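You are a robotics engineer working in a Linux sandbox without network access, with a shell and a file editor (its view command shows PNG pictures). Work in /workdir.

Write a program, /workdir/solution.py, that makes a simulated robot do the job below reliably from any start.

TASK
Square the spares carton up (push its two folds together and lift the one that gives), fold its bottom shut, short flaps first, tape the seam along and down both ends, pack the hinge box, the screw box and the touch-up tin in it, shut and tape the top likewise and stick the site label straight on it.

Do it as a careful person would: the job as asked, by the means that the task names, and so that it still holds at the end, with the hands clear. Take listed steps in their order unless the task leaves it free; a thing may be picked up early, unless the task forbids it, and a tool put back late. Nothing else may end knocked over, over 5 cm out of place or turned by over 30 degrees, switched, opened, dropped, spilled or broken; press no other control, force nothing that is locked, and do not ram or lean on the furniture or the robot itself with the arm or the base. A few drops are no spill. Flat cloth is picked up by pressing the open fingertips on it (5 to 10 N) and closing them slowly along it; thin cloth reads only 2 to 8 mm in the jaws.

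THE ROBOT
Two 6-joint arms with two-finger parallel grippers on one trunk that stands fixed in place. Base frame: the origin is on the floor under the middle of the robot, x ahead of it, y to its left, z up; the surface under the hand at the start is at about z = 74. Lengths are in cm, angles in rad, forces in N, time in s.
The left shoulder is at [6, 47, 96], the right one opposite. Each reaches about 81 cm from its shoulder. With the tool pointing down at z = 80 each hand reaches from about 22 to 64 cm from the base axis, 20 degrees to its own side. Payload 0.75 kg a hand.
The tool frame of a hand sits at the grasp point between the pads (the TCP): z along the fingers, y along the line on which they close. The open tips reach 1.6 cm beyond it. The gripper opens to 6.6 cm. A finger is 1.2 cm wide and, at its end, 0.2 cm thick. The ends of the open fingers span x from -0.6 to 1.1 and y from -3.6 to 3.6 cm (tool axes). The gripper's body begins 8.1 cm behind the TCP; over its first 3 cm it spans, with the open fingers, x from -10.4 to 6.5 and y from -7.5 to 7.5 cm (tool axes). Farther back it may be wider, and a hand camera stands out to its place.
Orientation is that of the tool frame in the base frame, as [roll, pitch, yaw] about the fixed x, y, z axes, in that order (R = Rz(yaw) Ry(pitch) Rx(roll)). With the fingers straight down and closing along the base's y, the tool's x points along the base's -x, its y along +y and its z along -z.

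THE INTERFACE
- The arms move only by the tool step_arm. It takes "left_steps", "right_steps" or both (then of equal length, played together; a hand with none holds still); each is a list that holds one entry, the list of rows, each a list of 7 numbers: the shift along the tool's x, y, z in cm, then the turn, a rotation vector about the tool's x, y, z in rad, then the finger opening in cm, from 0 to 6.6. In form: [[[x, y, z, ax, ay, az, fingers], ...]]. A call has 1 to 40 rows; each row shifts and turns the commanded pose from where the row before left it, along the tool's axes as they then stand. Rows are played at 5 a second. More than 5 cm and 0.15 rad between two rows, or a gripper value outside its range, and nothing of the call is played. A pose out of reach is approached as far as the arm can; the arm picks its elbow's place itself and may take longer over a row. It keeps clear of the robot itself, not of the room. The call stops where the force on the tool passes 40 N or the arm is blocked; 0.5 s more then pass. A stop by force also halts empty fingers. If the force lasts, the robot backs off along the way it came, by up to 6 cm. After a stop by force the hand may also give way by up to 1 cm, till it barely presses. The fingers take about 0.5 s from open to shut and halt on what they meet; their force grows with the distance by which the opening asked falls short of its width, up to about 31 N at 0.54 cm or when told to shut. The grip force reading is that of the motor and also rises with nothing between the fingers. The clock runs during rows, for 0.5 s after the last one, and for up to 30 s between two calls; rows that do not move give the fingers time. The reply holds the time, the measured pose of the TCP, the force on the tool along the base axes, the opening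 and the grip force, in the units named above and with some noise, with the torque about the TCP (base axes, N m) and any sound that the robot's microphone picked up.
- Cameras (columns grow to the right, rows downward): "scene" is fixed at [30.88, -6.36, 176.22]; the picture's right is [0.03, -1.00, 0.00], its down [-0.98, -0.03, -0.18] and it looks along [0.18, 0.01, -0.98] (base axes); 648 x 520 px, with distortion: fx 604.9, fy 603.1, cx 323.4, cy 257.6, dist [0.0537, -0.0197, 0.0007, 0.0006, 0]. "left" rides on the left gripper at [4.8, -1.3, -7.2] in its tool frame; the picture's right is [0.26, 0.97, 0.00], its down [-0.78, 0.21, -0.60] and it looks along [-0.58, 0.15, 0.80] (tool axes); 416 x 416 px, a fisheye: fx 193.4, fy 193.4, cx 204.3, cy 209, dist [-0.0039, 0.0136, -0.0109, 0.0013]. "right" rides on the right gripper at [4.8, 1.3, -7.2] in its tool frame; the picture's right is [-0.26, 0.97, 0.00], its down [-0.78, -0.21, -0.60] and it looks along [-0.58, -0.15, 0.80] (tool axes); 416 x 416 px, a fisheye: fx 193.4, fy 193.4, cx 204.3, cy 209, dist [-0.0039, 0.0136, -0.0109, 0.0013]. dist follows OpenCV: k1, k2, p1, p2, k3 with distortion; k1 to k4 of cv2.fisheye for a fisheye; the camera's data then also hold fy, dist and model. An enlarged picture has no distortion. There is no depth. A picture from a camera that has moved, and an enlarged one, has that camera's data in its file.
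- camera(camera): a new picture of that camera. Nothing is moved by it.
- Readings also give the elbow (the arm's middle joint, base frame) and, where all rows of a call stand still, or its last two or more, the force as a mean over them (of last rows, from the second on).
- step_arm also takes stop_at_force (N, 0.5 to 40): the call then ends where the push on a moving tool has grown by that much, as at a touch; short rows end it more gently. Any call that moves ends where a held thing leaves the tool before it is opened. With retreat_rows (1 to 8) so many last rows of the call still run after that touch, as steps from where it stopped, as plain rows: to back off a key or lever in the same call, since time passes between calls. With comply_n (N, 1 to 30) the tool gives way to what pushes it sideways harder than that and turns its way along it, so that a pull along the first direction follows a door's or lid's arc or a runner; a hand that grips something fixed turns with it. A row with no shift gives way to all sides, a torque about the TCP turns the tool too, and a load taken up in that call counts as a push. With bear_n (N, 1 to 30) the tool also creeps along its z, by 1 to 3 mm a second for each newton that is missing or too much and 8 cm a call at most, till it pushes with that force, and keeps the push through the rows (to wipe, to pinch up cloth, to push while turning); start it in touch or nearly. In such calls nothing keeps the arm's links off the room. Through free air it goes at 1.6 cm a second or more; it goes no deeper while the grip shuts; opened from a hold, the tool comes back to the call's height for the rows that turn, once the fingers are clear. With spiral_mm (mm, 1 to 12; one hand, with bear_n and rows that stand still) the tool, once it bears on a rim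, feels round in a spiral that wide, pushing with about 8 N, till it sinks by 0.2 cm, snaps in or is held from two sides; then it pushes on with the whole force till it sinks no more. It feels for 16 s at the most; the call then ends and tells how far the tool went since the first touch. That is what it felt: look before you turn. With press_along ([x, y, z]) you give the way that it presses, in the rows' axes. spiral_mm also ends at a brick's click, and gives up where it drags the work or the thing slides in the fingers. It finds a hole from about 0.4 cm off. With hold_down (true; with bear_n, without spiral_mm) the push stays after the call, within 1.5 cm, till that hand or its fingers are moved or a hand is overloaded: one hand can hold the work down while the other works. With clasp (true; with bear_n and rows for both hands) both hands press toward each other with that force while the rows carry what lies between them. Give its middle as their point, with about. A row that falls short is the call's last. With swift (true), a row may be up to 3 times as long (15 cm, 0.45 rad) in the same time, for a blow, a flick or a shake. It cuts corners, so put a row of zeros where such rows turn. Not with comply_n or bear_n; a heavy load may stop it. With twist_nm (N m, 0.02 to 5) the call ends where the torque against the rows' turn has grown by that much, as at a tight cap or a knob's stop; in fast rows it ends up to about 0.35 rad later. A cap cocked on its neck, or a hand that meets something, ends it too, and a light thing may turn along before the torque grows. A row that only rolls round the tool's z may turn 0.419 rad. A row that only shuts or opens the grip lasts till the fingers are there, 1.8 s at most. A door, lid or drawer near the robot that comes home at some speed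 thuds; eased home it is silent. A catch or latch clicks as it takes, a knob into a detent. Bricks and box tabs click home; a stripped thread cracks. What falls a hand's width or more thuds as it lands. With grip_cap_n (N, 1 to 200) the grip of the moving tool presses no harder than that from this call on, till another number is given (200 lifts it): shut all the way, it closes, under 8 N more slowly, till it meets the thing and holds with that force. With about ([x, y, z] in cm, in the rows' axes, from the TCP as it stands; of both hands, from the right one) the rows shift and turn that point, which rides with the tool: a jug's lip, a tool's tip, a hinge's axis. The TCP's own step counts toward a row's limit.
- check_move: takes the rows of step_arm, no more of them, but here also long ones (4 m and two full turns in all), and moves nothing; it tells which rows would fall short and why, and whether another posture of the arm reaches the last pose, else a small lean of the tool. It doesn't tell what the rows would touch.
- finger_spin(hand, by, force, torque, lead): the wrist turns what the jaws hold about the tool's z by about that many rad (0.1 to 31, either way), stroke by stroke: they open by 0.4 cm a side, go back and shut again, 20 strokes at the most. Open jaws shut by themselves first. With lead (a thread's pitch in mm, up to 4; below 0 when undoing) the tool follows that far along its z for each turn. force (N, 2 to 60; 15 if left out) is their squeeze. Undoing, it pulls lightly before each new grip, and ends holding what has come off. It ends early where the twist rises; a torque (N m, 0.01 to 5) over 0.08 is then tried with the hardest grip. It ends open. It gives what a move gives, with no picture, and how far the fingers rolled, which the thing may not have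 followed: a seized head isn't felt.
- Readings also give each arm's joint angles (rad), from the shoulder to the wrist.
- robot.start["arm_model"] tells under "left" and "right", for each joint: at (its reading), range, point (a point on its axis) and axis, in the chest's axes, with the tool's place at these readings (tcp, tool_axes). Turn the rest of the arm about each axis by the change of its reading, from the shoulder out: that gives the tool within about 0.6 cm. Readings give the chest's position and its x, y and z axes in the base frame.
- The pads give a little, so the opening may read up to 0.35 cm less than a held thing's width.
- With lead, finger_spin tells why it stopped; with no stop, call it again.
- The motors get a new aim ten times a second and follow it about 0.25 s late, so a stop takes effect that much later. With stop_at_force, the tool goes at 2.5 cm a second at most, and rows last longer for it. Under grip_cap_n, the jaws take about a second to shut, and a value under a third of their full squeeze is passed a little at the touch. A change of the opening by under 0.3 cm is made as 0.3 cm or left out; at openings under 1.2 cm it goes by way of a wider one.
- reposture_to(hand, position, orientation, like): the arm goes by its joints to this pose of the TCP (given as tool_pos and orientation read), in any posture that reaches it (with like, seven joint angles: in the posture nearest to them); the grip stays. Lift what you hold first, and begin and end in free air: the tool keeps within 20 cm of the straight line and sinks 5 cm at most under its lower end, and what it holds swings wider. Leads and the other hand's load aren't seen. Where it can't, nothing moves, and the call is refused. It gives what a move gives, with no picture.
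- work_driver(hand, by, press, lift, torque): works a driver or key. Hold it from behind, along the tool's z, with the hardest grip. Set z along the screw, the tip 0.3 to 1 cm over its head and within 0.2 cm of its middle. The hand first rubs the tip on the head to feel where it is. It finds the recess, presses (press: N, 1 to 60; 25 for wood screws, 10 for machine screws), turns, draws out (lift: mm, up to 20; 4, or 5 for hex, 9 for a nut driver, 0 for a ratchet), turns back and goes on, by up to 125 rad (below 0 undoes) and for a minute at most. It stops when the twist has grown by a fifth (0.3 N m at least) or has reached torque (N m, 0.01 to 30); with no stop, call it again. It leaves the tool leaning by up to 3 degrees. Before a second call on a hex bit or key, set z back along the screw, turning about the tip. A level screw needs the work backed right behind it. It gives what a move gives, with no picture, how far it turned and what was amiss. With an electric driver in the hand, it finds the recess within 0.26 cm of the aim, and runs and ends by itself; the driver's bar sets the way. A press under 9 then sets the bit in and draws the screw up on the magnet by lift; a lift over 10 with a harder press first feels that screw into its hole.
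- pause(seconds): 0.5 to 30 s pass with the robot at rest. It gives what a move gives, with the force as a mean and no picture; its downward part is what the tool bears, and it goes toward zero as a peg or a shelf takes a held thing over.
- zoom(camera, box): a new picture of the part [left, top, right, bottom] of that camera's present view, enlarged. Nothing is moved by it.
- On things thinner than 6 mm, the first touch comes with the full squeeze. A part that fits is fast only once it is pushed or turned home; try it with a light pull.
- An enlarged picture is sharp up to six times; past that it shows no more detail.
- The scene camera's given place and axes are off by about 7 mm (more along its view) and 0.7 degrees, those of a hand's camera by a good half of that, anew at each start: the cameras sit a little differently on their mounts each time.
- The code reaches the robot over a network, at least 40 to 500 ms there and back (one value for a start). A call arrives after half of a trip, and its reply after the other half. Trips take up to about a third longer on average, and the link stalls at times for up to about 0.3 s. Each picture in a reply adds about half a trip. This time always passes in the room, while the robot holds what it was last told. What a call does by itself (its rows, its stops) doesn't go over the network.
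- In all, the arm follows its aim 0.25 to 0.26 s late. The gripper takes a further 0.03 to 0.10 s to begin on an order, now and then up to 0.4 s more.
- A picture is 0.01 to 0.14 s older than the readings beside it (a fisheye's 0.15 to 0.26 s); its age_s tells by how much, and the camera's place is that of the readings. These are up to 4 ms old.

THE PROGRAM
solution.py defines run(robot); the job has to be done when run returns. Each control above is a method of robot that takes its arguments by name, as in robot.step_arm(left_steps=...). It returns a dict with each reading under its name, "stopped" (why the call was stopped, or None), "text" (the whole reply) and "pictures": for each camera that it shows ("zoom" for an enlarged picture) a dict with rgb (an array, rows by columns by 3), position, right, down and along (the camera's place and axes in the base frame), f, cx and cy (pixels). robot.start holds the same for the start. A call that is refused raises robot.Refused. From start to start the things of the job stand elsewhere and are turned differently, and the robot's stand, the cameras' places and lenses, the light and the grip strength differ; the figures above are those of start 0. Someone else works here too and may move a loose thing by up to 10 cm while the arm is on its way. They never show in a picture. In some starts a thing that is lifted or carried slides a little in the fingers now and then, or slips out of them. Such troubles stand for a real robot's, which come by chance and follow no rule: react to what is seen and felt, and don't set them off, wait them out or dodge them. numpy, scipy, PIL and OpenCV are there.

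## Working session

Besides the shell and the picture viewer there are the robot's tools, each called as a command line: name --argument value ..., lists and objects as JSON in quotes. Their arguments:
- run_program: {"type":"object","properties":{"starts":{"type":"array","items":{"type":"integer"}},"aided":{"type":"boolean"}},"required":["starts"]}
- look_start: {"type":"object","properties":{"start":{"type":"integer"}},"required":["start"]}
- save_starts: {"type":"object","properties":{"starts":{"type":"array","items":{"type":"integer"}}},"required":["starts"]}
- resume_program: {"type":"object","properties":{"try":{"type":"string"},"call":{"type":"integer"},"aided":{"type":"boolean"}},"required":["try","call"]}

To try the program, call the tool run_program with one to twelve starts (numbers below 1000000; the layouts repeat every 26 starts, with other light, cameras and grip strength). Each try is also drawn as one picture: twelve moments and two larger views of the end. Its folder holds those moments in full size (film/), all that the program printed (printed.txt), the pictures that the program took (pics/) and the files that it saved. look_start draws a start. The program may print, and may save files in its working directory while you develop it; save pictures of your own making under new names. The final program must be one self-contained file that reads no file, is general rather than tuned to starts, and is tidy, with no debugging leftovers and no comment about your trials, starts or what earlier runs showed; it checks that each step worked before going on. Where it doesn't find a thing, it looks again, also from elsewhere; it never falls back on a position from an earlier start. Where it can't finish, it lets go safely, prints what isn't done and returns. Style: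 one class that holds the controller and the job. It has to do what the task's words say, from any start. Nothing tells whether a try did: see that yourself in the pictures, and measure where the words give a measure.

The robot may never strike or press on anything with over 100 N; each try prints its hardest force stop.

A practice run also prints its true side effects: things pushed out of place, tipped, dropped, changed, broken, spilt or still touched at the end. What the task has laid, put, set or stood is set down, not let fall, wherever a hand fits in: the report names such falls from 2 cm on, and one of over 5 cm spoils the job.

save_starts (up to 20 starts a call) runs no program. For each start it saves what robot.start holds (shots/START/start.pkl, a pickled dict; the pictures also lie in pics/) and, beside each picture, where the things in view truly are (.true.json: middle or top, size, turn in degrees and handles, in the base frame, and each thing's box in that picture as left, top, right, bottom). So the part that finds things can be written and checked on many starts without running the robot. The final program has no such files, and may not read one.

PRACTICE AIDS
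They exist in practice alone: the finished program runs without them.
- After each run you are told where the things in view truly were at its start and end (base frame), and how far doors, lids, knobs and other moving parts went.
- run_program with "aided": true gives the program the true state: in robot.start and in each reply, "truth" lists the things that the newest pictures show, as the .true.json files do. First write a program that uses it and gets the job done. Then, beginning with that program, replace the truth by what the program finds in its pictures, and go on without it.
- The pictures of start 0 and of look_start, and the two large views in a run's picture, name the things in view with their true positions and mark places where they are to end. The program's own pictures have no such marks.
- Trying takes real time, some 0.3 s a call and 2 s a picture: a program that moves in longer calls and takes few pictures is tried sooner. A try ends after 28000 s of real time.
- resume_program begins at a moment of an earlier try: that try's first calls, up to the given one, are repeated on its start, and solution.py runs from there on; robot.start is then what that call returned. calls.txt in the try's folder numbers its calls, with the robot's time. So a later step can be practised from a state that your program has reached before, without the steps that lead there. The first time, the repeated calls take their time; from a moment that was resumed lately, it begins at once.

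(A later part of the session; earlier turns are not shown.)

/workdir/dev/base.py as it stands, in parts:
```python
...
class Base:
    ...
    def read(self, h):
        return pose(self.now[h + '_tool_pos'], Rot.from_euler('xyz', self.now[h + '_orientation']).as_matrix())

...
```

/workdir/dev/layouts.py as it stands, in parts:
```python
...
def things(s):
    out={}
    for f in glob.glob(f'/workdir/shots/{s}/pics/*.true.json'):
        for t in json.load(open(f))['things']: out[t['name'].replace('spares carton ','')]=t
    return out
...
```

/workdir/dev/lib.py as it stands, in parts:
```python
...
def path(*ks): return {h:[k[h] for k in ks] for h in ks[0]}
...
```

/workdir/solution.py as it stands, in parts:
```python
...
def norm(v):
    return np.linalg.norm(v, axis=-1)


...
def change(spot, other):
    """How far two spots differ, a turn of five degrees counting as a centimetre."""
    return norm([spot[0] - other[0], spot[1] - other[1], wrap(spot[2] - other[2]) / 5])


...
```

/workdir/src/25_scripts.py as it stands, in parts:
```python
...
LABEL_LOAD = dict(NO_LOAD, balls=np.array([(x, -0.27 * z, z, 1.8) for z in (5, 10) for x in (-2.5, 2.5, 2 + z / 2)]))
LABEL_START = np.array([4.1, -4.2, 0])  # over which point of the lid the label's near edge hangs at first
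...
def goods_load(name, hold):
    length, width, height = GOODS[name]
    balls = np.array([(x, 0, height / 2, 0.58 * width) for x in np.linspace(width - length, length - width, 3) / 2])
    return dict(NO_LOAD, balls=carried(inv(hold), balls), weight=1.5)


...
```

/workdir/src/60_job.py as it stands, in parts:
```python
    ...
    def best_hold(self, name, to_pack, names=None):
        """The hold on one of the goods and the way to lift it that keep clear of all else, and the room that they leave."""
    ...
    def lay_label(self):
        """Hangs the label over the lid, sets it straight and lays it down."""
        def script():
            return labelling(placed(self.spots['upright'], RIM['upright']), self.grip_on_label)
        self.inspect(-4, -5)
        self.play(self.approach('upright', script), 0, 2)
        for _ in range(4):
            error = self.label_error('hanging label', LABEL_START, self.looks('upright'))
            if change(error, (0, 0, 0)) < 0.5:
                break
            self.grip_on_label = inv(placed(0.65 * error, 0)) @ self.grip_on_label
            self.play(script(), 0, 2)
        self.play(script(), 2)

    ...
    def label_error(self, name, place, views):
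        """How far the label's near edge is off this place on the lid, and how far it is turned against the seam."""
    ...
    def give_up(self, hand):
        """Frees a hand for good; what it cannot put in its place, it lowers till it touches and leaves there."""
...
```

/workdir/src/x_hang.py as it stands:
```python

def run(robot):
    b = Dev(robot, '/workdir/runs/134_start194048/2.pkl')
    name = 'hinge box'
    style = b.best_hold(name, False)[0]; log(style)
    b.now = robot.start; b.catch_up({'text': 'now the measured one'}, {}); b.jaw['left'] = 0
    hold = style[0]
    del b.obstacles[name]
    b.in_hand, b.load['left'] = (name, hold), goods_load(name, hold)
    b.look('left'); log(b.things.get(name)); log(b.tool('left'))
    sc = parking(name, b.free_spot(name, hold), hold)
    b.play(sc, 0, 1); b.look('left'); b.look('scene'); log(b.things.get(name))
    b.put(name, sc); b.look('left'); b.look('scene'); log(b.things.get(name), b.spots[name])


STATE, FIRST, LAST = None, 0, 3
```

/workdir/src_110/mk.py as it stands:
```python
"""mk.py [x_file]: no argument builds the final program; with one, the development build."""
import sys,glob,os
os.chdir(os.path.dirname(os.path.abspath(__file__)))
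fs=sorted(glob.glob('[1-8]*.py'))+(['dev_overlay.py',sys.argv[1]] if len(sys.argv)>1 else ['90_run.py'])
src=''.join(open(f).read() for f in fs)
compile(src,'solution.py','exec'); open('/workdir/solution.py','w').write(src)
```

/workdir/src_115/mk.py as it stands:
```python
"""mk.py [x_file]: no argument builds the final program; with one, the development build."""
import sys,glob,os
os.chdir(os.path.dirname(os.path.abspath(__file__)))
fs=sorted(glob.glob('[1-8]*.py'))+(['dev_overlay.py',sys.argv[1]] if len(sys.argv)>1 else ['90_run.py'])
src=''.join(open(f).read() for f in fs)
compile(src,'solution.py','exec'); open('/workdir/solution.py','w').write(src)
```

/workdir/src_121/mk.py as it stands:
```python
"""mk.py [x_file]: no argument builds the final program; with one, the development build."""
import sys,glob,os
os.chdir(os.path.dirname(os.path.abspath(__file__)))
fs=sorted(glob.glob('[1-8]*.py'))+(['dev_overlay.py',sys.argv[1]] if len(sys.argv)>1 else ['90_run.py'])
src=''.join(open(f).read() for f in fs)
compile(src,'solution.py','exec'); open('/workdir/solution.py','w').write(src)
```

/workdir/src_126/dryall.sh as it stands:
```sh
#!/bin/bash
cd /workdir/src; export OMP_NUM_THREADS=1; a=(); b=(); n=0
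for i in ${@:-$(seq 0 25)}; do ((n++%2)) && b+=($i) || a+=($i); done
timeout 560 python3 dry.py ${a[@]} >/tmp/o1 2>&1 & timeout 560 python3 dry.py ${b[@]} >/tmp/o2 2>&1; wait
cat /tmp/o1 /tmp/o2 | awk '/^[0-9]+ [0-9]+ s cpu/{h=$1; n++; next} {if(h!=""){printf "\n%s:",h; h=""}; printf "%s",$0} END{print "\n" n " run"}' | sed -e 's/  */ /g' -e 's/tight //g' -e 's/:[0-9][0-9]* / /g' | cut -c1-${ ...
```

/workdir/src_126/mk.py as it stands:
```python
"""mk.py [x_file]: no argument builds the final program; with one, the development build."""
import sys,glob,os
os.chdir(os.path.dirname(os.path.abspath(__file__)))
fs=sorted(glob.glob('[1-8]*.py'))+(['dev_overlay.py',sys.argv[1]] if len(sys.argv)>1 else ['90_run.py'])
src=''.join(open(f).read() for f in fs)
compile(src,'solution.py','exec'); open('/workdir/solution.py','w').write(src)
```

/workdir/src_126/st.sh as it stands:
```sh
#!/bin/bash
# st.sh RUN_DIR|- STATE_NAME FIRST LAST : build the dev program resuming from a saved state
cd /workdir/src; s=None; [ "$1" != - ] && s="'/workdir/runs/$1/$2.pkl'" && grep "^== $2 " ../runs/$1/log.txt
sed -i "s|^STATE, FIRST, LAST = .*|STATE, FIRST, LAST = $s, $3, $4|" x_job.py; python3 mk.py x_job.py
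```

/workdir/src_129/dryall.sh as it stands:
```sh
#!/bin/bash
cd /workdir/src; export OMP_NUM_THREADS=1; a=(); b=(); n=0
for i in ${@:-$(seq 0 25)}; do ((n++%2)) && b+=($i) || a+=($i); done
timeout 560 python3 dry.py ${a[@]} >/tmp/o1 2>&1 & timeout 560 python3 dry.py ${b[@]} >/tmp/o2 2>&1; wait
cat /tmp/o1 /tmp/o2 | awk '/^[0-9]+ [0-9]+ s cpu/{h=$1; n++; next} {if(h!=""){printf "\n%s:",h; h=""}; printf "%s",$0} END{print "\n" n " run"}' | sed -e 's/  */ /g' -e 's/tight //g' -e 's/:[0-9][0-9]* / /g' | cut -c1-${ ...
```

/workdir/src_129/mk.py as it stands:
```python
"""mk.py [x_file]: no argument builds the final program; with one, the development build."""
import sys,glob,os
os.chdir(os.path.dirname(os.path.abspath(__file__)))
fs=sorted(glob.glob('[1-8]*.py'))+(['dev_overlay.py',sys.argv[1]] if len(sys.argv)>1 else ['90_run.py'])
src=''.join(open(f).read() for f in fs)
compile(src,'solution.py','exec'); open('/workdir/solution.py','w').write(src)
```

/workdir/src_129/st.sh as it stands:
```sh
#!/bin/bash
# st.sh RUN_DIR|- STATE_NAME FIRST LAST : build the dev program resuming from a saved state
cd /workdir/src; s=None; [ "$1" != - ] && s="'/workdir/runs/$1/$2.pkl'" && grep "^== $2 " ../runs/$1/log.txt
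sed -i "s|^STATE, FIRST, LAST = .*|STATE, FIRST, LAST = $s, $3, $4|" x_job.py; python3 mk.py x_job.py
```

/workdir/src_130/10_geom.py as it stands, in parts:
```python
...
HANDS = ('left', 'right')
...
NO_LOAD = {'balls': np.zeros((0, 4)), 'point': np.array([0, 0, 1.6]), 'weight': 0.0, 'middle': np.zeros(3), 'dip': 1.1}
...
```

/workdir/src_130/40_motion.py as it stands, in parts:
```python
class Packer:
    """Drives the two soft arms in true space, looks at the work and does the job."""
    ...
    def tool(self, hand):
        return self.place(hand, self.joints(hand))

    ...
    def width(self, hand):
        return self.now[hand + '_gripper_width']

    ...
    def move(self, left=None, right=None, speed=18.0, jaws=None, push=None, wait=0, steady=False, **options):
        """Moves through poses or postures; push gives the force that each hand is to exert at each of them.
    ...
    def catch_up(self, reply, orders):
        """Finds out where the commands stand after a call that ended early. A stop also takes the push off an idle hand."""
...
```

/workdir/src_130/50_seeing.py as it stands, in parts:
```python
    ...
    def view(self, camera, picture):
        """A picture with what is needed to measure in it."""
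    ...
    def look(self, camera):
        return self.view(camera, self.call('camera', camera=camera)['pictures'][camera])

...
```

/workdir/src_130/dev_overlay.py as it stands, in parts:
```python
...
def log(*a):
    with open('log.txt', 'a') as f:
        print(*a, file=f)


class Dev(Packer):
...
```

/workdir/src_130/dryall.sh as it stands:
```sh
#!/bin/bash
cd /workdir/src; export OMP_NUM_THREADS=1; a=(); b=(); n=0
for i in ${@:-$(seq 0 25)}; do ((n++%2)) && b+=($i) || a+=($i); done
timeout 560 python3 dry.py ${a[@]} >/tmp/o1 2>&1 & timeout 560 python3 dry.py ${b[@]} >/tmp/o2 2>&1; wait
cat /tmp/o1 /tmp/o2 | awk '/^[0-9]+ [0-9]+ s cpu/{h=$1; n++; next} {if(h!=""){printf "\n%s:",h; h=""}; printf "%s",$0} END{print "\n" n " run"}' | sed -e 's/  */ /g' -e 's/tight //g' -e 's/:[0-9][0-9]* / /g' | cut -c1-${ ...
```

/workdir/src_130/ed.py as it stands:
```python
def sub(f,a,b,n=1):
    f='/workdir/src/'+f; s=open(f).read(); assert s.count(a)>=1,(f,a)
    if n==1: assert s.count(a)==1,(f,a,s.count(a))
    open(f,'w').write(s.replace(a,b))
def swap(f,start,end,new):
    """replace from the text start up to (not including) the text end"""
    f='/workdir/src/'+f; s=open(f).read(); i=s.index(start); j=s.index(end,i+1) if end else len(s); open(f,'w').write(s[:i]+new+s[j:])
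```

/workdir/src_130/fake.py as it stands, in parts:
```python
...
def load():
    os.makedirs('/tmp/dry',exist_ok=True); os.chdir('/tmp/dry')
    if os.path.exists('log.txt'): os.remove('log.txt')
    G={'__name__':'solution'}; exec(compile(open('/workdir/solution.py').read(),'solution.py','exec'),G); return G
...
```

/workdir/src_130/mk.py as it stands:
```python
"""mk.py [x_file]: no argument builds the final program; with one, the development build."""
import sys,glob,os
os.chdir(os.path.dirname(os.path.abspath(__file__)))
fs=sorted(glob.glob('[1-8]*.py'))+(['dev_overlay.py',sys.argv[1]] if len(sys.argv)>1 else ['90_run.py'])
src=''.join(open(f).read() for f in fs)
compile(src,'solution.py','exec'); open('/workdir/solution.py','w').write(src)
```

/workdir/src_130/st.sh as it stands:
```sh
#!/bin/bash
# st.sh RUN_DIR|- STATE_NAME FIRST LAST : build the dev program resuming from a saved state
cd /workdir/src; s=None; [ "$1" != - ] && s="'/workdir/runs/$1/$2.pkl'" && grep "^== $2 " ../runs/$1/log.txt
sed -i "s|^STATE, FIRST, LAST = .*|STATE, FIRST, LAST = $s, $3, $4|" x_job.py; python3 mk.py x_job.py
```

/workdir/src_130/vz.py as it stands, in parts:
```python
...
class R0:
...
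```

resume_program --try "131_start194048" --call 58 --aided true

```text
start 194048: the program ran to its end; ended at 137 s after 10 calls; force stops 0; side effects: none; picture: runs/135_start194048/film.png
truly, at the start (base frame, cm): hinge box middle [45.1, 8.9, 75.8], turned 98.0 degrees; spares carton inside top [40.5, -11.5, 82.8], turned -90.0 degrees; screw box middle [38.4, 25.3, 75.9], turned -87.0 degrees; touch-up tin middle [28.6, 16.1, 76.0], turned -62.0 degrees; site label middle [55.5, 13.0, 81.5], turned -90.0 degrees; spares carton left bottom flap middle [36.0, -8.0, 74.9], turned to 0.0 degrees (shut 90.0, open 0.0); spares carton front bottom flap middle [35.6, -11.5, 74.2], turned to 0.0 degrees (shut 90.0, open 0.0); spares carton left wall middle [45.0, -8.0, 74.9], turned to 2.0 degrees (shut 90.0, open 0.0); label feeder middle [58.1, 13.0, 77.7], turned -90.0 degrees; spares carton back bottom flap middle [35.6, -28.5, 75.2], turned to 0.0 degrees (shut 90.0, open 0.0); spares carton left top flap middle [54.0, -8.0, 74.9], turned to 0.0 degrees (shut 90.0, open 0.0); spares carton back wall middle [45.0, -28.5, 75.2], turned to 178.0 degrees (shut 90.0, open 0.0); spares carton front top flap middle [54.4, -11.5, 74.2], turned to 0.0 degrees (shut 90.0, open 0.0)
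truly, at the end (base frame, cm): hinge box middle [54.5, 28.5, 75.8], turned 3.0 degrees; spares carton inside top [40.5, -11.5, 82.8], turned -90.0 degrees; screw box middle [38.4, 25.3, 75.9], turned -87.0 degrees; touch-up tin middle [28.6, 16.1, 76.0], turned -62.0 degrees; site label middle [55.5, 13.0, 81.5], turned -90.0 degrees; label feeder middle [58.1, 13.0, 77.7], turned -90.0 degrees; spares carton left top flap middle [54.0, -8.0, 74.9], turned to 0.0 degrees (shut 90.0, open 0.0); spares carton back bottom flap middle [35.6, -28.5, 75.2], turned to 0.0 degrees (shut 90.0, open 0.0); red tape gun middle [45.9, -53.3, 76.9], turned 5.0 degrees; spares carton left wall middle [45.0, -8.0, 74.9], turned to 2.0 degrees (shut 90.0, open 0.0); spares carton back wall middle [45.0, -28.5, 75.2], turned to 178.0 degrees (shut 90.0, open 0.0); spares carton front top flap middle [54.4, -11.5, 74.2], turned to 0.0 degrees (shut 90.0, open 0.0); spares carton back top flap middle [54.4, -28.5, 75.2], turned to 0.0 degrees (shut 90.0, open 0.0); spares carton left bottom flap middle [36.0, -8.0, 74.9], turned to 0.0 degrees (shut 90.0, open 0.0)
truly, parts that move: spares carton left bottom flap turns from 90 (shut) to 0 (open) degrees: 0 at the start, 0 to 0 on the way, 0 at the end; spares carton front bottom flap turns from 90 (shut) to 0 (open) degrees: 0 at the start, 0 to 0 on the way, 0 at the end; spares carton left wall turns from 90 (shut) to 0 (open) degrees: 2 at the start, 2 to 2 on the way, 2 at the end; spares carton back bottom flap turns from 90 (shut) to 0 (open) degrees: 0 at the start, 0 to 0 on the way, 0 at the end; spares carton left top flap turns from 90 (shut) to 0 (open) degrees: 0 at the start, 0 to 0 on the way, 0 at the end; spares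 carton back wall turns from 90 (shut) to 0 (open) degrees: 178 at the start, 178 to 178 on the way, 178 at the end; spares carton front top flap turns from 90 (shut) to 0 (open) degrees: 0 at the start, 0 to 0 on the way, 0 at the end; spares carton back top flap turns from 90 (shut) to 0 (open) degrees: 0 at the start, 0 to 0 on the way, 0 at the end
```

```bash
cd /workdir; cat runs/135_start194048/log.txt | cut -c1-300; ls runs/135_start194048/pics | grep png
```

```text
(array([[-0.95,  0.  ,  0.33, -2.27],
       [ 0.  ,  1.  ,  0.  ,  0.  ],
       [-0.33,  0.  , -0.95,  2.4 ],
       [ 0.  ,  0.  ,  0.  ,  1.  ]]), array([-0., -0., -0.]), 16)
{'name': 'hinge box', 'centre': [53.9, 28.4, 83.6], 'size': [11.5, 5.2, 3.6], 'yaw': 5.0, 'tilt': 13, 'foot_top_z': [81.2, 86.0], 'call': 51}
[[-0.95 -0.01  0.32 51.5 ]
 [-0.01  1.   -0.02 28.66]
 [-0.32 -0.03 -0.95 84.95]
 [ 0.    0.    0.    1.  ]]
[52]  L p[60.3 28.8 85.5] e[-0.1  0.   1.1] F[-8.  4. -2.] w5.59
{'name': 'hinge box', 'centre': [62.8, 28.5, 84.1], 'size': [11.5, 5.2, 3.6], 'yaw': 4.0, 'tilt': 14, 'foot_top_z': [81.7, 86.6], 'call': 54}
[55] put:1830 L p[53.  28.5 78.7] e[ 0.3 -0.3  0.3] F[ 7. -2. -6.] w5.57
[56] put:1830 L p[52.1 28.8 77.1] e[0.6 0.  0.6] F[1. 1. 6.] w5.27
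[57] put:1839 L p[51.7 28.6 76.6] e[ 0.3 -0.2  0.1] F[ 0. -0.  2.] w6.26
[58] put:1839 L p[60.9 28.5 84.9] e[ 0.4 -0.3  0.5] F[-0. -0. -3.] w6.26
{'name': 'hinge box', 'centre': [54.5, 28.5, 75.8], 'size': [11.5, 5.2, 3.6], 'yaw': 3.0, 'tilt': 0, 'foot_top_z': [74.0, 77.6], 'call': 60} [54.43 28.75  0.23]
077_left.png
079_left.png
080_scene.png
086_left.png
087_scene.png
```

```bash
cd /workdir; for r in 132 133; do ls -d runs/${r}_*; cat runs/${r}_*/log.txt runs/${r}_*/printed.txt 2>/dev/null | cut -c1-250 | head -20; tail -4 runs/${r}_*/calls.txt; done; sed -n 55,64p runs/135_start194048/calls.txt
```

```text
runs/132_start194048
{'left_tool_pos': [45.15, 5.88, 85.95], 'left_orientation': [-2.812, 0.323, -1.426], 'left_force': [1.4, -1.9, -6.0], 'left_torque': [-0.14, -0.09, -0.07], 'left_gripper_width': 5.59, 'left_grasp_force': 14.0, 'left_joint angles': [0.96, 1.025, 0.0, 
[{'name': 'hinge box', 'centre': [45.2, 8.8, 84.4], 'size': [11.5, 5.2, 3.6], 'yaw': 98.0, 'tilt': 1, 'foot_top_z': [82.5, 86.2]}]
[{'name': 'hinge box', 'centre': [45.2, 8.8, 84.4], 'size': [11.5, 5.2, 3.6], 'yaw': 98.0, 'tilt': 1, 'foot_top_z': [82.5, 86.2]}]
57 121.3 s step_arm
58 121.5 s camera
59 121.6 s camera
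60 121.7 s zoom
runs/133_start194048
{'left_tool_pos': [51.55, 27.63, 85.25], 'left_orientation': [-3.133, 0.358, 3.116], 'left_force': [7.0, -3.9, -4.9], 'left_torque': [0.05, 0.11, -0.01], 'left_gripper_width': 5.17, 'left_grasp_force': 13.9, 'left_joint angles': [0.459, 0.436, 0.0, 1
[{'name': 'hinge box', 'centre': [51.7, 28.0, 81.4], 'size': [11.5, 5.2, 3.6], 'yaw': -16.0, 'tilt': 76, 'foot_top_z': [75.1, 87.6]}]
[{'name': 'hinge box', 'centre': [51.7, 28.0, 81.4], 'size': [11.5, 5.2, 3.6], 'yaw': -16.0, 'tilt': 76, 'foot_top_z': [75.1, 87.6]}]
58 127.1 s step_arm
59 127.2 s camera
60 127.3 s camera
61 127.5 s zoom
55 117.3 s step_arm
56 119.7 s step_arm
57 121.3 s step_arm
58 126.6 s step_arm
59 126.8 s camera
60 128.7 s step_arm
61 128.7 s camera
62 128.9 s camera
63 130.9 s step_arm
64 132.6 s step_arm
```

resume_program --try "133_start194048" --call 59 --aided true

```text
start 194048: the program ran to its end; ended at 137 s after 10 calls; force stops 0; side effects: none; picture: runs/136_start194048/film.png
truly, at the start (base frame, cm): hinge box middle [45.1, 8.9, 75.8], turned 98.0 degrees; spares carton inside top [40.5, -11.5, 82.8], turned -90.0 degrees; screw box middle [38.4, 25.3, 75.9], turned -87.0 degrees; touch-up tin middle [28.6, 16.1, 76.0], turned -62.0 degrees; site label middle [55.5, 13.0, 81.5], turned -90.0 degrees; spares carton left bottom flap middle [36.0, -8.0, 74.9], turned to 0.0 degrees (shut 90.0, open 0.0); spares carton front bottom flap middle [35.6, -11.5, 74.2], turned to 0.0 degrees (shut 90.0, open 0.0); spares carton left wall middle [45.0, -8.0, 74.9], turned to 2.0 degrees (shut 90.0, open 0.0); label feeder middle [58.1, 13.0, 77.7], turned -90.0 degrees; spares carton back bottom flap middle [35.6, -28.5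, 75.2], turned to 0.0 degrees (shut 90.0, open 0.0); spares carton left top flap middle [54.0, -8.0, 74.9], turned to 0.0 degrees (shut 90.0, open 0.0); spares carton back wall middle [45.0, -28.5, 75.2], turned to 178.0 degrees (shut 90.0, open 0.0); spares carton front top flap middle [54.4, -11.5, 74.2], turned to 0.0 degrees (shut 90.0, open 0.0)
truly, at the end (base frame, cm): hinge box middle [54.4, 28.5, 75.8], turned 3.0 degrees; spares carton inside top [40.5, -11.5, 82.8], turned -90.0 degrees; screw box middle [38.4, 25.3, 75.9], turned -87.0 degrees; touch-up tin middle [28.6, 16.1, 76.0], turned -62.0 degrees; site label middle [55.5, 13.0, 81.5], turned -90.0 degrees; label feeder middle [58.1, 13.0, 77.7], turned -90.0 degrees; spares carton left top flap middle [54.0, -8.0, 74.9], turned to 0.0 degrees (shut 90.0, open 0.0); spares carton back bottom flap middle [35.6, -28.5, 75.2], turned to 0.0 degrees (shut 90.0, open 0.0); red tape gun middle [45.9, -53.3, 76.9], turned 5.0 degrees; spares carton left wall middle [45.0, -8.0, 74.9], turned to 2.0 degrees (shut 90.0, open 0.0); spares carton back wall middle [45.0, -28.5, 75.2], turned to 178.0 degrees (shut 90.0, open 0.0); spares carton front top flap middle [54.4, -11.5, 74.2], turned to 0.0 degrees (shut 90.0, open 0.0); spares carton back top flap middle [54.4, -28.5, 75.2], turned to 0.0 degrees (shut 90.0, open 0.0); spares carton left bottom flap middle [36.0, -8.0, 74.9], turned to 0.0 degrees (shut 90.0, open 0.0)
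truly, parts that move: spares carton left bottom flap turns from 90 (shut) to 0 (open) degrees: 0 at the start, 0 to 0 on the way, 0 at the end; spares carton front bottom flap turns from 90 (shut) to 0 (open) degrees: 0 at the start, 0 to 0 on the way, 0 at the end; spares carton left wall turns from 90 (shut) to 0 (open) degrees: 2 at the start, 2 to 2 on the way, 2 at the end; spares carton back bottom flap turns from 90 (shut) to 0 (open) degrees: 0 at the start, 0 to 0 on the way, 0 at the end; spares carton left top flap turns from 90 (shut) to 0 (open) degrees: 0 at the start, 0 to 0 on the way, 0 at the end; spares carton back wall turns from 90 (shut) to 0 (open) degrees: 178 at the start, 178 to 178 on the way, 178 at the end; spares carton front top flap turns from 90 (shut) to 0 (open) degrees: 0 at the start, 0 to 0 on the way, 0 at the end; spares carton back top flap turns from 90 (shut) to 0 (open) degrees: 0 at the start, 0 to 0 on the way, 0 at the end
```

```bash
cd /workdir; cat runs/136_start194048/log.txt | cut -c1-300; ls runs/136_start194048/pics | grep png
```

```text
(array([[-0.95,  0.  ,  0.33, -2.27],
       [ 0.  ,  1.  ,  0.  ,  0.  ],
       [-0.33,  0.  , -0.95,  2.4 ],
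       [ 0.  ,  0.  ,  0.  ,  1.  ]]), array([-0., -0., -0.]), 16)
{'name': 'hinge box', 'centre': [53.9, 28.4, 83.6], 'size': [11.5, 5.2, 3.6], 'yaw': 5.0, 'tilt': 13, 'foot_top_z': [81.2, 86.0], 'call': 51}
[[-0.95 -0.    0.32 51.47]
 [-0.01  1.   -0.02 28.63]
 [-0.32 -0.03 -0.95 84.95]
 [ 0.    0.    0.    1.  ]]
[52]  L p[60.4 28.9 85.5] e[-0.1  0.1  1.1] F[-8.  4. -2.] w5.59
{'name': 'hinge box', 'centre': [62.9, 28.5, 84.2], 'size': [11.5, 5.2, 3.6], 'yaw': 4.0, 'tilt': 14, 'foot_top_z': [81.7, 86.6], 'call': 54}
[55] put:1830 L p[52.9 28.4 78.8] e[ 0.3 -0.3  0.4] F[ 7. -2. -6.] w5.57
[56] put:1830 L p[52.1 28.7 77.1] e[ 0.6 -0.1  0.5] F[1. 0. 5.] w5.24
[57] put:1839 L p[51.4 28.6 76.3] e[-0.1 -0.2 -0.2] F[-4.  2.  1.] w6.35
[58] put:1839 L p[60.9 28.4 84.9] e[ 0.4 -0.4  0.5] F[-0. -0. -3.] w6.35
{'name': 'hinge box', 'centre': [54.4, 28.5, 75.8], 'size': [11.5, 5.2, 3.6], 'yaw': 3.0, 'tilt': 0, 'foot_top_z': [74.0, 77.6], 'call': 60} [54.39 28.69  0.44]
077_left.png
078_left.png
080_left.png
081_scene.png
087_left.png
088_scene.png
```

```bash
cd /workdir/src; python3 - <<'E'
s=open('x_hang.py').read()
s=s.replace("""    b.look('left'); log(b.things.get(name)); log(b.tool('left'))
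""","""    for cap in (7, 5, 3.5):
        b.move(jaws={'left': 0}, wait=4, grip_cap_n=cap)
        b.look('left'); log(cap, b.width('left'), b.things.get(name))
        if b.things[name]['tilt'] > 40: break
    b.move(jaws={'left': 0}, wait=4, grip_cap_n=15)
    b.look('left'); log(b.things.get(name)); log(b.tool('left'))
""")
open('x_hang.py','w').write(s)
E
python3 mk.py x_hang.py
```

```text
(no output)
```

resume_program --try "133_start194048" --call 59 --aided true

```text
start 194048: the program ran to its end; ended at 140 s after 13 calls; force stops 0; side effects: none; picture: runs/137_start194048/film.png
truly, at the start (base frame, cm): hinge box middle [45.1, 8.9, 75.8], turned 98.0 degrees; spares carton inside top [40.5, -11.5, 82.8], turned -90.0 degrees; screw box middle [38.4, 25.3, 75.9], turned -87.0 degrees; touch-up tin middle [28.6, 16.1, 76.0], turned -62.0 degrees; site label middle [55.5, 13.0, 81.5], turned -90.0 degrees; spares carton left bottom flap middle [36.0, -8.0, 74.9], turned to 0.0 degrees (shut 90.0, open 0.0); spares carton front bottom flap middle [35.6, -11.5, 74.2], turned to 0.0 degrees (shut 90.0, open 0.0); spares carton left wall middle [45.0, -8.0, 74.9], turned to 2.0 degrees (shut 90.0, open 0.0); label feeder middle [58.1, 13.0, 77.7], turned -90.0 degrees; spares carton back bottom flap middle [35.6, -28.5, 75.2], turned to 0.0 degrees (shut 90.0, open 0.0); spares carton left top flap middle [54.0, -8.0, 74.9], turned to 0.0 degrees (shut 90.0, open 0.0); spares carton back wall middle [45.0, -28.5, 75.2], turned to 178.0 degrees (shut 90.0, open 0.0); spares carton front top flap middle [54.4, -11.5, 74.2], turned to 0.0 degrees (shut 90.0, open 0.0)
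truly, at the end (base frame, cm): hinge box middle [50.1, 27.9, 75.8], turned 0.0 degrees; spares carton inside top [40.5, -11.5, 82.8], turned -90.0 degrees; screw box middle [38.4, 25.3, 75.9], turned -87.0 degrees; touch-up tin middle [28.6, 16.1, 76.0], turned -62.0 degrees; site label middle [55.5, 13.0, 81.5], turned -90.0 degrees; label feeder middle [58.1, 13.0, 77.7], turned -90.0 degrees; spares carton left top flap middle [54.0, -8.0, 74.9], turned to 0.0 degrees (shut 90.0, open 0.0); spares carton back bottom flap middle [35.6, -28.5, 75.2], turned to 0.0 degrees (shut 90.0, open 0.0); red tape gun middle [45.9, -53.3, 76.9], turned 5.0 degrees; spares carton left wall middle [45.0, -8.0, 74.9], turned to 2.0 degrees (shut 90.0, open 0.0); spares carton back wall middle [45.0, -28.5, 75.2], turned to 178.0 degrees (shut 90.0, open 0.0); spares carton front top flap middle [54.4, -11.5, 74.2], turned to 0.0 degrees (shut 90.0, open 0.0); spares carton back top flap middle [54.4, -28.5, 75.2], turned to 0.0 degrees (shut 90.0, open 0.0); spares carton left bottom flap middle [36.0, -8.0, 74.9], turned to 0.0 degrees (shut 90.0, open 0.0)
truly, parts that move: spares carton left bottom flap turns from 90 (shut) to 0 (open) degrees: 0 at the start, 0 to 0 on the way, 0 at the end; spares carton front bottom flap turns from 90 (shut) to 0 (open) degrees: 0 at the start, 0 to 0 on the way, 0 at the end; spares carton left wall turns from 90 (shut) to 0 (open) degrees: 2 at the start, 2 to 2 on the way, 2 at the end; spares carton back bottom flap turns from 90 (shut) to 0 (open) degrees: 0 at the start, 0 to 0 on the way, 0 at the end; spares carton left top flap turns from 90 (shut) to 0 (open) degrees: 0 at the start, 0 to 0 on the way, 0 at the end; spares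 carton back wall turns from 90 (shut) to 0 (open) degrees: 178 at the start, 178 to 178 on the way, 178 at the end; spares carton front top flap turns from 90 (shut) to 0 (open) degrees: 0 at the start, 0 to 0 on the way, 0 at the end; spares carton back top flap turns from 90 (shut) to 0 (open) degrees: 0 at the start, 0 to 0 on the way, 0 at the end
```

```bash
cd /workdir; cat runs/137_start194048/log.txt | cut -c1-300; ls runs/137_start194048/pics | grep png
```

```text
(array([[-0.95,  0.  ,  0.33, -2.27],
       [ 0.  ,  1.  ,  0.  ,  0.  ],
       [-0.33,  0.  , -0.95,  2.4 ],
       [ 0.  ,  0.  ,  0.  ,  1.  ]]), array([-0., -0., -0.]), 16)
[51]  L p[51.7 28.7 86.2] e[0.2 0.1 1.3] F[ 6. -2. -4.] w5.22
7 5.22 {'name': 'hinge box', 'centre': [51.2, 28.3, 79.9], 'size': [11.5, 5.2, 3.6], 'yaw': -4.0, 'tilt': 84, 'foot_top_z': [74.0, 85.8], 'call': 52}
[53]  L p[51.6 28.7 86.2] e[0.1 0.1 1.2] F[ 2. -2. -6.] w5.17
{'name': 'hinge box', 'centre': [51.1, 28.3, 79.9], 'size': [11.5, 5.2, 3.6], 'yaw': -4.0, 'tilt': 84, 'foot_top_z': [74.0, 85.8], 'call': 54}
[[-0.94  0.    0.34 51.61]
 [-0.01  1.   -0.03 28.72]
 [-0.34 -0.03 -0.94 86.18]
 [ 0.    0.    0.    1.  ]]
[55]  L p[60.6 28.6 85.9] e[ 0.2 -0.2  1.5] F[-7.  2.  2.] w5.11
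{'name': 'hinge box', 'centre': [58.5, 27.9, 80.1], 'size': [11.5, 5.2, 3.6], 'yaw': -171.0, 'tilt': 102, 'foot_top_z': [74.0, 86.2], 'call': 57}
[58] put:1830 L p[55.  28.1 82.6] e[ 2.3 -0.7  4.2] F[ 5. -3. 18.] w5.15
[59] put:1830 L p[51.4 28.3 76.3] e[-0.  -0.4 -0.3] F[-1. -1.  2.] w5.11
[60] put:1839 L p[51.3 28.6 76. ] e[-0.2 -0.2 -0.5] F[-2.  2.  2.] w6.3
[61] put:1839 L p[60.4 28.8 84.4] e[-0.1  0.   0. ] F[-0.  0. -2.] w6.3
{'name': 'hinge box', 'centre': [50.1, 27.9, 75.8], 'size': [11.5, 5.2, 3.6], 'yaw': 0.0, 'tilt': 0, 'foot_top_z': [74.0, 77.6], 'call': 63} [53.73 28.3  -0.31]
077_left.png
079_left.png
081_left.png
083_left.png
084_scene.png
090_left.png
091_scene.png
```

```bash
cd /workdir/src; cat > x_hang.py <<'E'

def run(robot):
    b = Dev(robot, '/workdir/runs/134_start194048/2.pkl')
    name = 'hinge box'
    style = b.best_hold(name, False)[0]
    b.now = robot.start; b.catch_up({'text': 'now the measured one'}, {}); b.jaw['left'] = 0
    hold = style[0]
    del b.obstacles[name]
    b.in_hand, b.load['left'] = (name, hold), goods_load(name, hold)
    def park(*a): raise RuntimeError('no')
    b.park = park
    for h in HANDS: b.give_up(h)
    b.look('scene'); log(b.things.get(name), b.spots[name])


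STATE, FIRST, LAST = None, 0, 3
E
python3 mk.py x_hang.py
```

```text
(no output)
```

resume_program --try "133_start194048" --call 59 --aided true

```text
start 194048: the program ran to its end; ended at 148 s after 14 calls; force stops 0; side effects: none; picture: runs/138_start194048/film.png
truly, at the start (base frame, cm): hinge box middle [45.1, 8.9, 75.8], turned 98.0 degrees; spares carton inside top [40.5, -11.5, 82.8], turned -90.0 degrees; screw box middle [38.4, 25.3, 75.9], turned -87.0 degrees; touch-up tin middle [28.6, 16.1, 76.0], turned -62.0 degrees; site label middle [55.5, 13.0, 81.5], turned -90.0 degrees; spares carton left bottom flap middle [36.0, -8.0, 74.9], turned to 0.0 degrees (shut 90.0, open 0.0); spares carton front bottom flap middle [35.6, -11.5, 74.2], turned to 0.0 degrees (shut 90.0, open 0.0); spares carton left wall middle [45.0, -8.0, 74.9], turned to 2.0 degrees (shut 90.0, open 0.0); label feeder middle [58.1, 13.0, 77.7], turned -90.0 degrees; spares carton back bottom flap middle [35.6, -28.5, 75.2], turned to 0.0 degrees (shut 90.0, open 0.0); spares carton left top flap middle [54.0, -8.0, 74.9], turned to 0.0 degrees (shut 90.0, open 0.0); spares carton back wall middle [45.0, -28.5, 75.2], turned to 178.0 degrees (shut 90.0, open 0.0); spares carton front top flap middle [54.4, -11.5, 74.2], turned to 0.0 degrees (shut 90.0, open 0.0)
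truly, at the end (base frame, cm): hinge box middle [49.9, 27.0, 79.7], turned -3.0 degrees; spares carton inside top [40.5, -11.5, 82.8], turned -90.0 degrees; screw box middle [38.4, 25.3, 75.9], turned -87.0 degrees; touch-up tin middle [28.6, 16.1, 76.0], turned -62.0 degrees; site label middle [55.5, 13.0, 81.5], turned -90.0 degrees; spares carton back bottom flap middle [35.6, -28.5, 75.2], turned to 0.0 degrees (shut 90.0, open 0.0); red tape gun middle [45.9, -53.3, 76.9], turned 5.0 degrees; spares carton back wall middle [45.0, -28.5, 75.2], turned to 178.0 degrees (shut 90.0, open 0.0)
truly, parts that move: spares carton left bottom flap turns from 90 (shut) to 0 (open) degrees: 0 at the start, 0 to 0 on the way, 0 at the end; spares carton front bottom flap turns from 90 (shut) to 0 (open) degrees: 0 at the start, 0 to 0 on the way, 0 at the end; spares carton left wall turns from 90 (shut) to 0 (open) degrees: 2 at the start, 2 to 2 on the way, 2 at the end; spares carton back bottom flap turns from 90 (shut) to 0 (open) degrees: 0 at the start, 0 to 0 on the way, 0 at the end; spares carton left top flap turns from 90 (shut) to 0 (open) degrees: 0 at the start, 0 to 0 on the way, 0 at the end; spares carton back wall turns from 90 (shut) to 0 (open) degrees: 178 at the start, 178 to 178 on the way, 178 at the end; spares carton front top flap turns from 90 (shut) to 0 (open) degrees: 0 at the start, 0 to 0 on the way, 0 at the end; spares carton back top flap turns from 90 (shut) to 0 (open) degrees: 0 at the start, 0 to 0 on the way, 0 at the end
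```

```bash
cd /workdir; cat runs/138_start194048/log.txt | cut -c1-300; cat runs/138_start194048/printed.txt | tail
```

```text
[51] let_go:2235 L p[51.6 28.6 86.2] e[ 0.1 -0.1  1.2] F[ 7. -3. -5.] w5.17
[52] let_go:2242 L p[51.6 28.6 86.1] e[ 0.1 -0.   1.1] F[ 6. -3. -4.] w5.17
[53] let_go:2245 L p[50.3 28.7 91.9] e[-0.2  0.   1.1] F[ 1. -1. -7.] w5.17
  NOTE 54 stopped in row 4 (left hand): the force on the tool changed by as much as was asked; the commanded pose now lies on the row's line, as far along as the tool got
[54] give_up:2264 L p[51.  27.9 82.4] e[0. 0. 0.] F[ 2. -0.  1.] w5.13
[55] let_go:2235 L p[51.6 27.6 82.5] e[ 0.6 -0.3  0. ] F[1. 1. 7.] w5.13
[56] let_go:2242 L p[51.5 27.2 82.4] e[ 0.5 -0.7 -0. ] F[ 2. -2.  2.] w6.14
[57] let_go:2245 L p[50.  27.3 88.8] e[ 0.1 -0.7  0.6] F[ 1. -0. -3.] w6.14
[58] let_go:2252 L p[ 30.5  42.4 109.4] e[-0.8  0.2 -1.6] F[ 4. -1.  3.] w6.14
  find hinge box FAILED share [0.12 0.  ] [54.1 27.4 -1.6] true [49.9 27.  -3. ]
[60] let_go:2235 R p[ 31.4 -40.7 111.2] e[-0.   0.1 -0. ] F[ 2. -0.  3.] w6.6
[61] let_go:2242 R p[ 31.4 -40.7 111.2] e[-0.   0.1 -0. ] F[3. 1. 3.] w6.6
[62] let_go:2245 R p[ 30.8 -41.  117. ] e[ 0.   0.  -0.2] F[-4. -0. -4.] w6.6
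[63] let_go:2252 R p[ 31.1 -42.3 111.1] e[ 0.1 -0.3  0. ] F[4. 1. 4.] w6.6
{'name': 'hinge box', 'centre': [49.9, 27.0, 79.7], 'size': [11.5, 5.2, 3.6], 'yaw': -3.0, 'tilt': 90, 'foot_top_z': [74.0, 85.5], 'call': 64} [54.13 27.37 -1.57]
```

```bash
cd /workdir/src; rm x_hang.py; ./st.sh - - 0 99; time ./dryall.sh 2>&1 | tail -32 | cut -c1-200
```

```text
26 run
real	2m49.341s
user	5m22.316s
sys	0m2.719s
```

```bash
cd /workdir/src; cat > /tmp/lb2.py <<'E'
exec(open('/workdir/src/vz.py').read())
import re
rows=[]
for d in sorted(glob.glob('/workdir/runs/1[12][0-9]_start*')):
    if not os.path.exists(d+'/log.txt') or not os.path.exists(d+'/dump'): continue
    L=open(d+'/log.txt').read(); m=re.findall(r'label stuck label \[(.*)\] true yaw (\S+)',L)
    if not m or m[-1][1]=='None': continue
    al=[pickle.load(open(f,'rb')) for f in sorted(glob.glob(d+'/dump/*.pkl'))[-12:]]; ds=[x for x in al if x['where'].startswith('lay_label')]
    if not ds: continue
    out=[]
    for name,place,ds in (('hanging label',LABEL_START,[x for x in ds if x['calls']>=ds[-1]['calls']-1]),('stuck label',LABEL_START+1.6*X,[x for x in al if not x['where'].startswith('lay_label') and x['calls']>ds[-1]['calls']][:3])):
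        b=Packer(R0(ds[0]['now'])); b.errors=ds[0]['errors']; b.grey=ds[0]['grey']; b.spots=ds[-1]['spots']; b.load['left']=LABEL_LOAD if name[0]=='h' else NO_LOAD; vs=[]
        for x in ds: b.now=x['now']; vs.append(b.view(x['src'],x['pic']))
        out.append(b.label_error(name,place,vs).round(1))
    print(d[14:],m[-1],*out)
E
python3 /tmp/lb2.py 2>&1 | tail -24
```

```text
121_start163 ('-0.3  0.  -0.9', '1.0') [-0.2 -0.2 -1.2] [-0.2  0.   0. ]
121_start164 ('-0.3 -0.3 -1.2', '0.0') [ 0.1 -0.  -1.5] [-0.2 -0.3 -1.4]
121_start165 ('-0.5 -0.5 -0.9', '-2.0') [-0.3 -0.1 -1.6] [-0.4 -0.5 -0.8]
126_start19915 ('-0.6 -0.2  0.3', '0.0') [-0.3  0.2  1.7] [-0.6 -0.2  0.3]
126_start23604 ('-0.3  0.1  0.2', '0.0') [-0.3  0.2 -0.3] [-0.3  0.1  0.2]
126_start27048 ('-0.3 -0.  -1.1', '0.0') [-0.1 -0.1 -1.1] [-0.3 -0.  -0.9]
126_start27717 ('-0.2 -0.2 -1.6', '-2.0') [-0.1 -0.1 -1.8] [-0.2 -0.2 -1.6]
126_start3594 ('-0.2  0.1 -1.4', '-1.0') [-0.2  0.2 -1.5] [-0.2  0.1 -1.4]
126_start38690 ('-0.2 -0.   2. ', '1.0') [ 0.3 -0.   1.2] [-0.2 -0.1  2. ]
126_start43989 ('-0.5  0.1 -0.3', '0.0') [-0.3  0.   0. ] [-0.5  0.1 -0.4]
126_start50109 ('-0.4 -0.1 -1. ', '-1.0') [-0.   0.1 -1.2] [-0.4 -0.1 -1. ]
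126_start56971 ('-0.5 -0.1 -0.2', '0.0') [-0.2 -0.1  0.6] [-0.5 -0.1 -0.3]
126_start74051 ('-0.5  0.1  0.3', '-1.0') [-0.1  0.1  0.4] [-0.4  0.1  0.4]
129_start342350 ('-0.2  0.1 -0.4', '0.0') [-0.1  0.   0.8] [-0.2 -0.1  0.1]
129_start41941 ('-0.3 -0.3  0.4', '0.0') [0.1 0.2 1.2] [-0.3 -0.2  0.3]
129_start445927 ('-0.6 -0.6 -0.5', '0.0') [-0.2 -0.2 -0.8] [-0.5 -0.7 -0.1]
129_start501954 ('-0.2  0.  -2.1', '-1.0') [-0.2 -0.3 -1.6] [-0.2 -0.6 -1.9]
129_start540097 ('-0.2  0.   0.9', '2.0') [ 0.1  0.  -0.5] [-0.2 -0.2  1.4]
129_start594523 ('-0.4 -0.1 -1.7', '-1.0') [-0.2 -0.2 -0.5] [-0.3 -0.2 -0.7]
129_start668850 (' 0.1 -0.3 -1. ', '-1.0') [ 0.3  0.1 -1.1] [ 0.1 -0.3 -0.4]
129_start742127 ('-0.4 -0.1 -0.6', '0.0') [-0.4 -0.3 -0.3] [-0.4 -0.2  0.1]
129_start756058 (' 0.1  0.2 -2.3', '-2.0') [ 0.3 -0.  -2.2] [ 0.3  0.1 -2.3]
129_start759440 ('-0.4 -0.4 -1.6', '0.0') [-0.1 -0.2 -0.7] [-0.3 -0.6 -0.7]
129_start779953 ('-0.3 -0.1  0. ', '0.0') [-0.1 -0.  -0.5] [-0.3 -0.5 -0.2]
```

```bash
cd /workdir/src; cat > /tmp/e1.py <<'E'
from ed import *
sub('60_job.py', """            if change(error, (0, 0, 0)) < 0.5:
""", """            if norm(error[:2]) < 0.5 and abs(error[2]) < 1.5:
""")
E
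PYTHONPATH=. python3 /tmp/e1.py; python3 mk.py; cd ..; cp solution.py final_139.py; python3 -m pyflakes solution.py 2>&1 | head; wc solution.py; grep -n "open(\|pickle\|truth" solution.py | head
```

```text
python3.13: No module named pyflakes
  2306  15363 125688 solution.py
```

```bash
python3 -c "
for n in [237038, 484923, 200302, 668615, 120510, 412778, 624524, 509840, 679596, 392456, 116857, 91149]: print(n, n%26, end='; ')
print()
print([n%26 for n in (194048,283229,739816,701233,200578,97905,605608,469889,133086,118995,580262,673577)])"
```

```text
237038 22; 484923 23; 200302 24; 668615 25; 120510 0; 412778 2; 624524 4; 509840 6; 679596 8; 392456 12; 116857 13; 91149 19; 
[10, 11, 12, 13, 14, 15, 16, 17, 18, 19, 20, 21]
```

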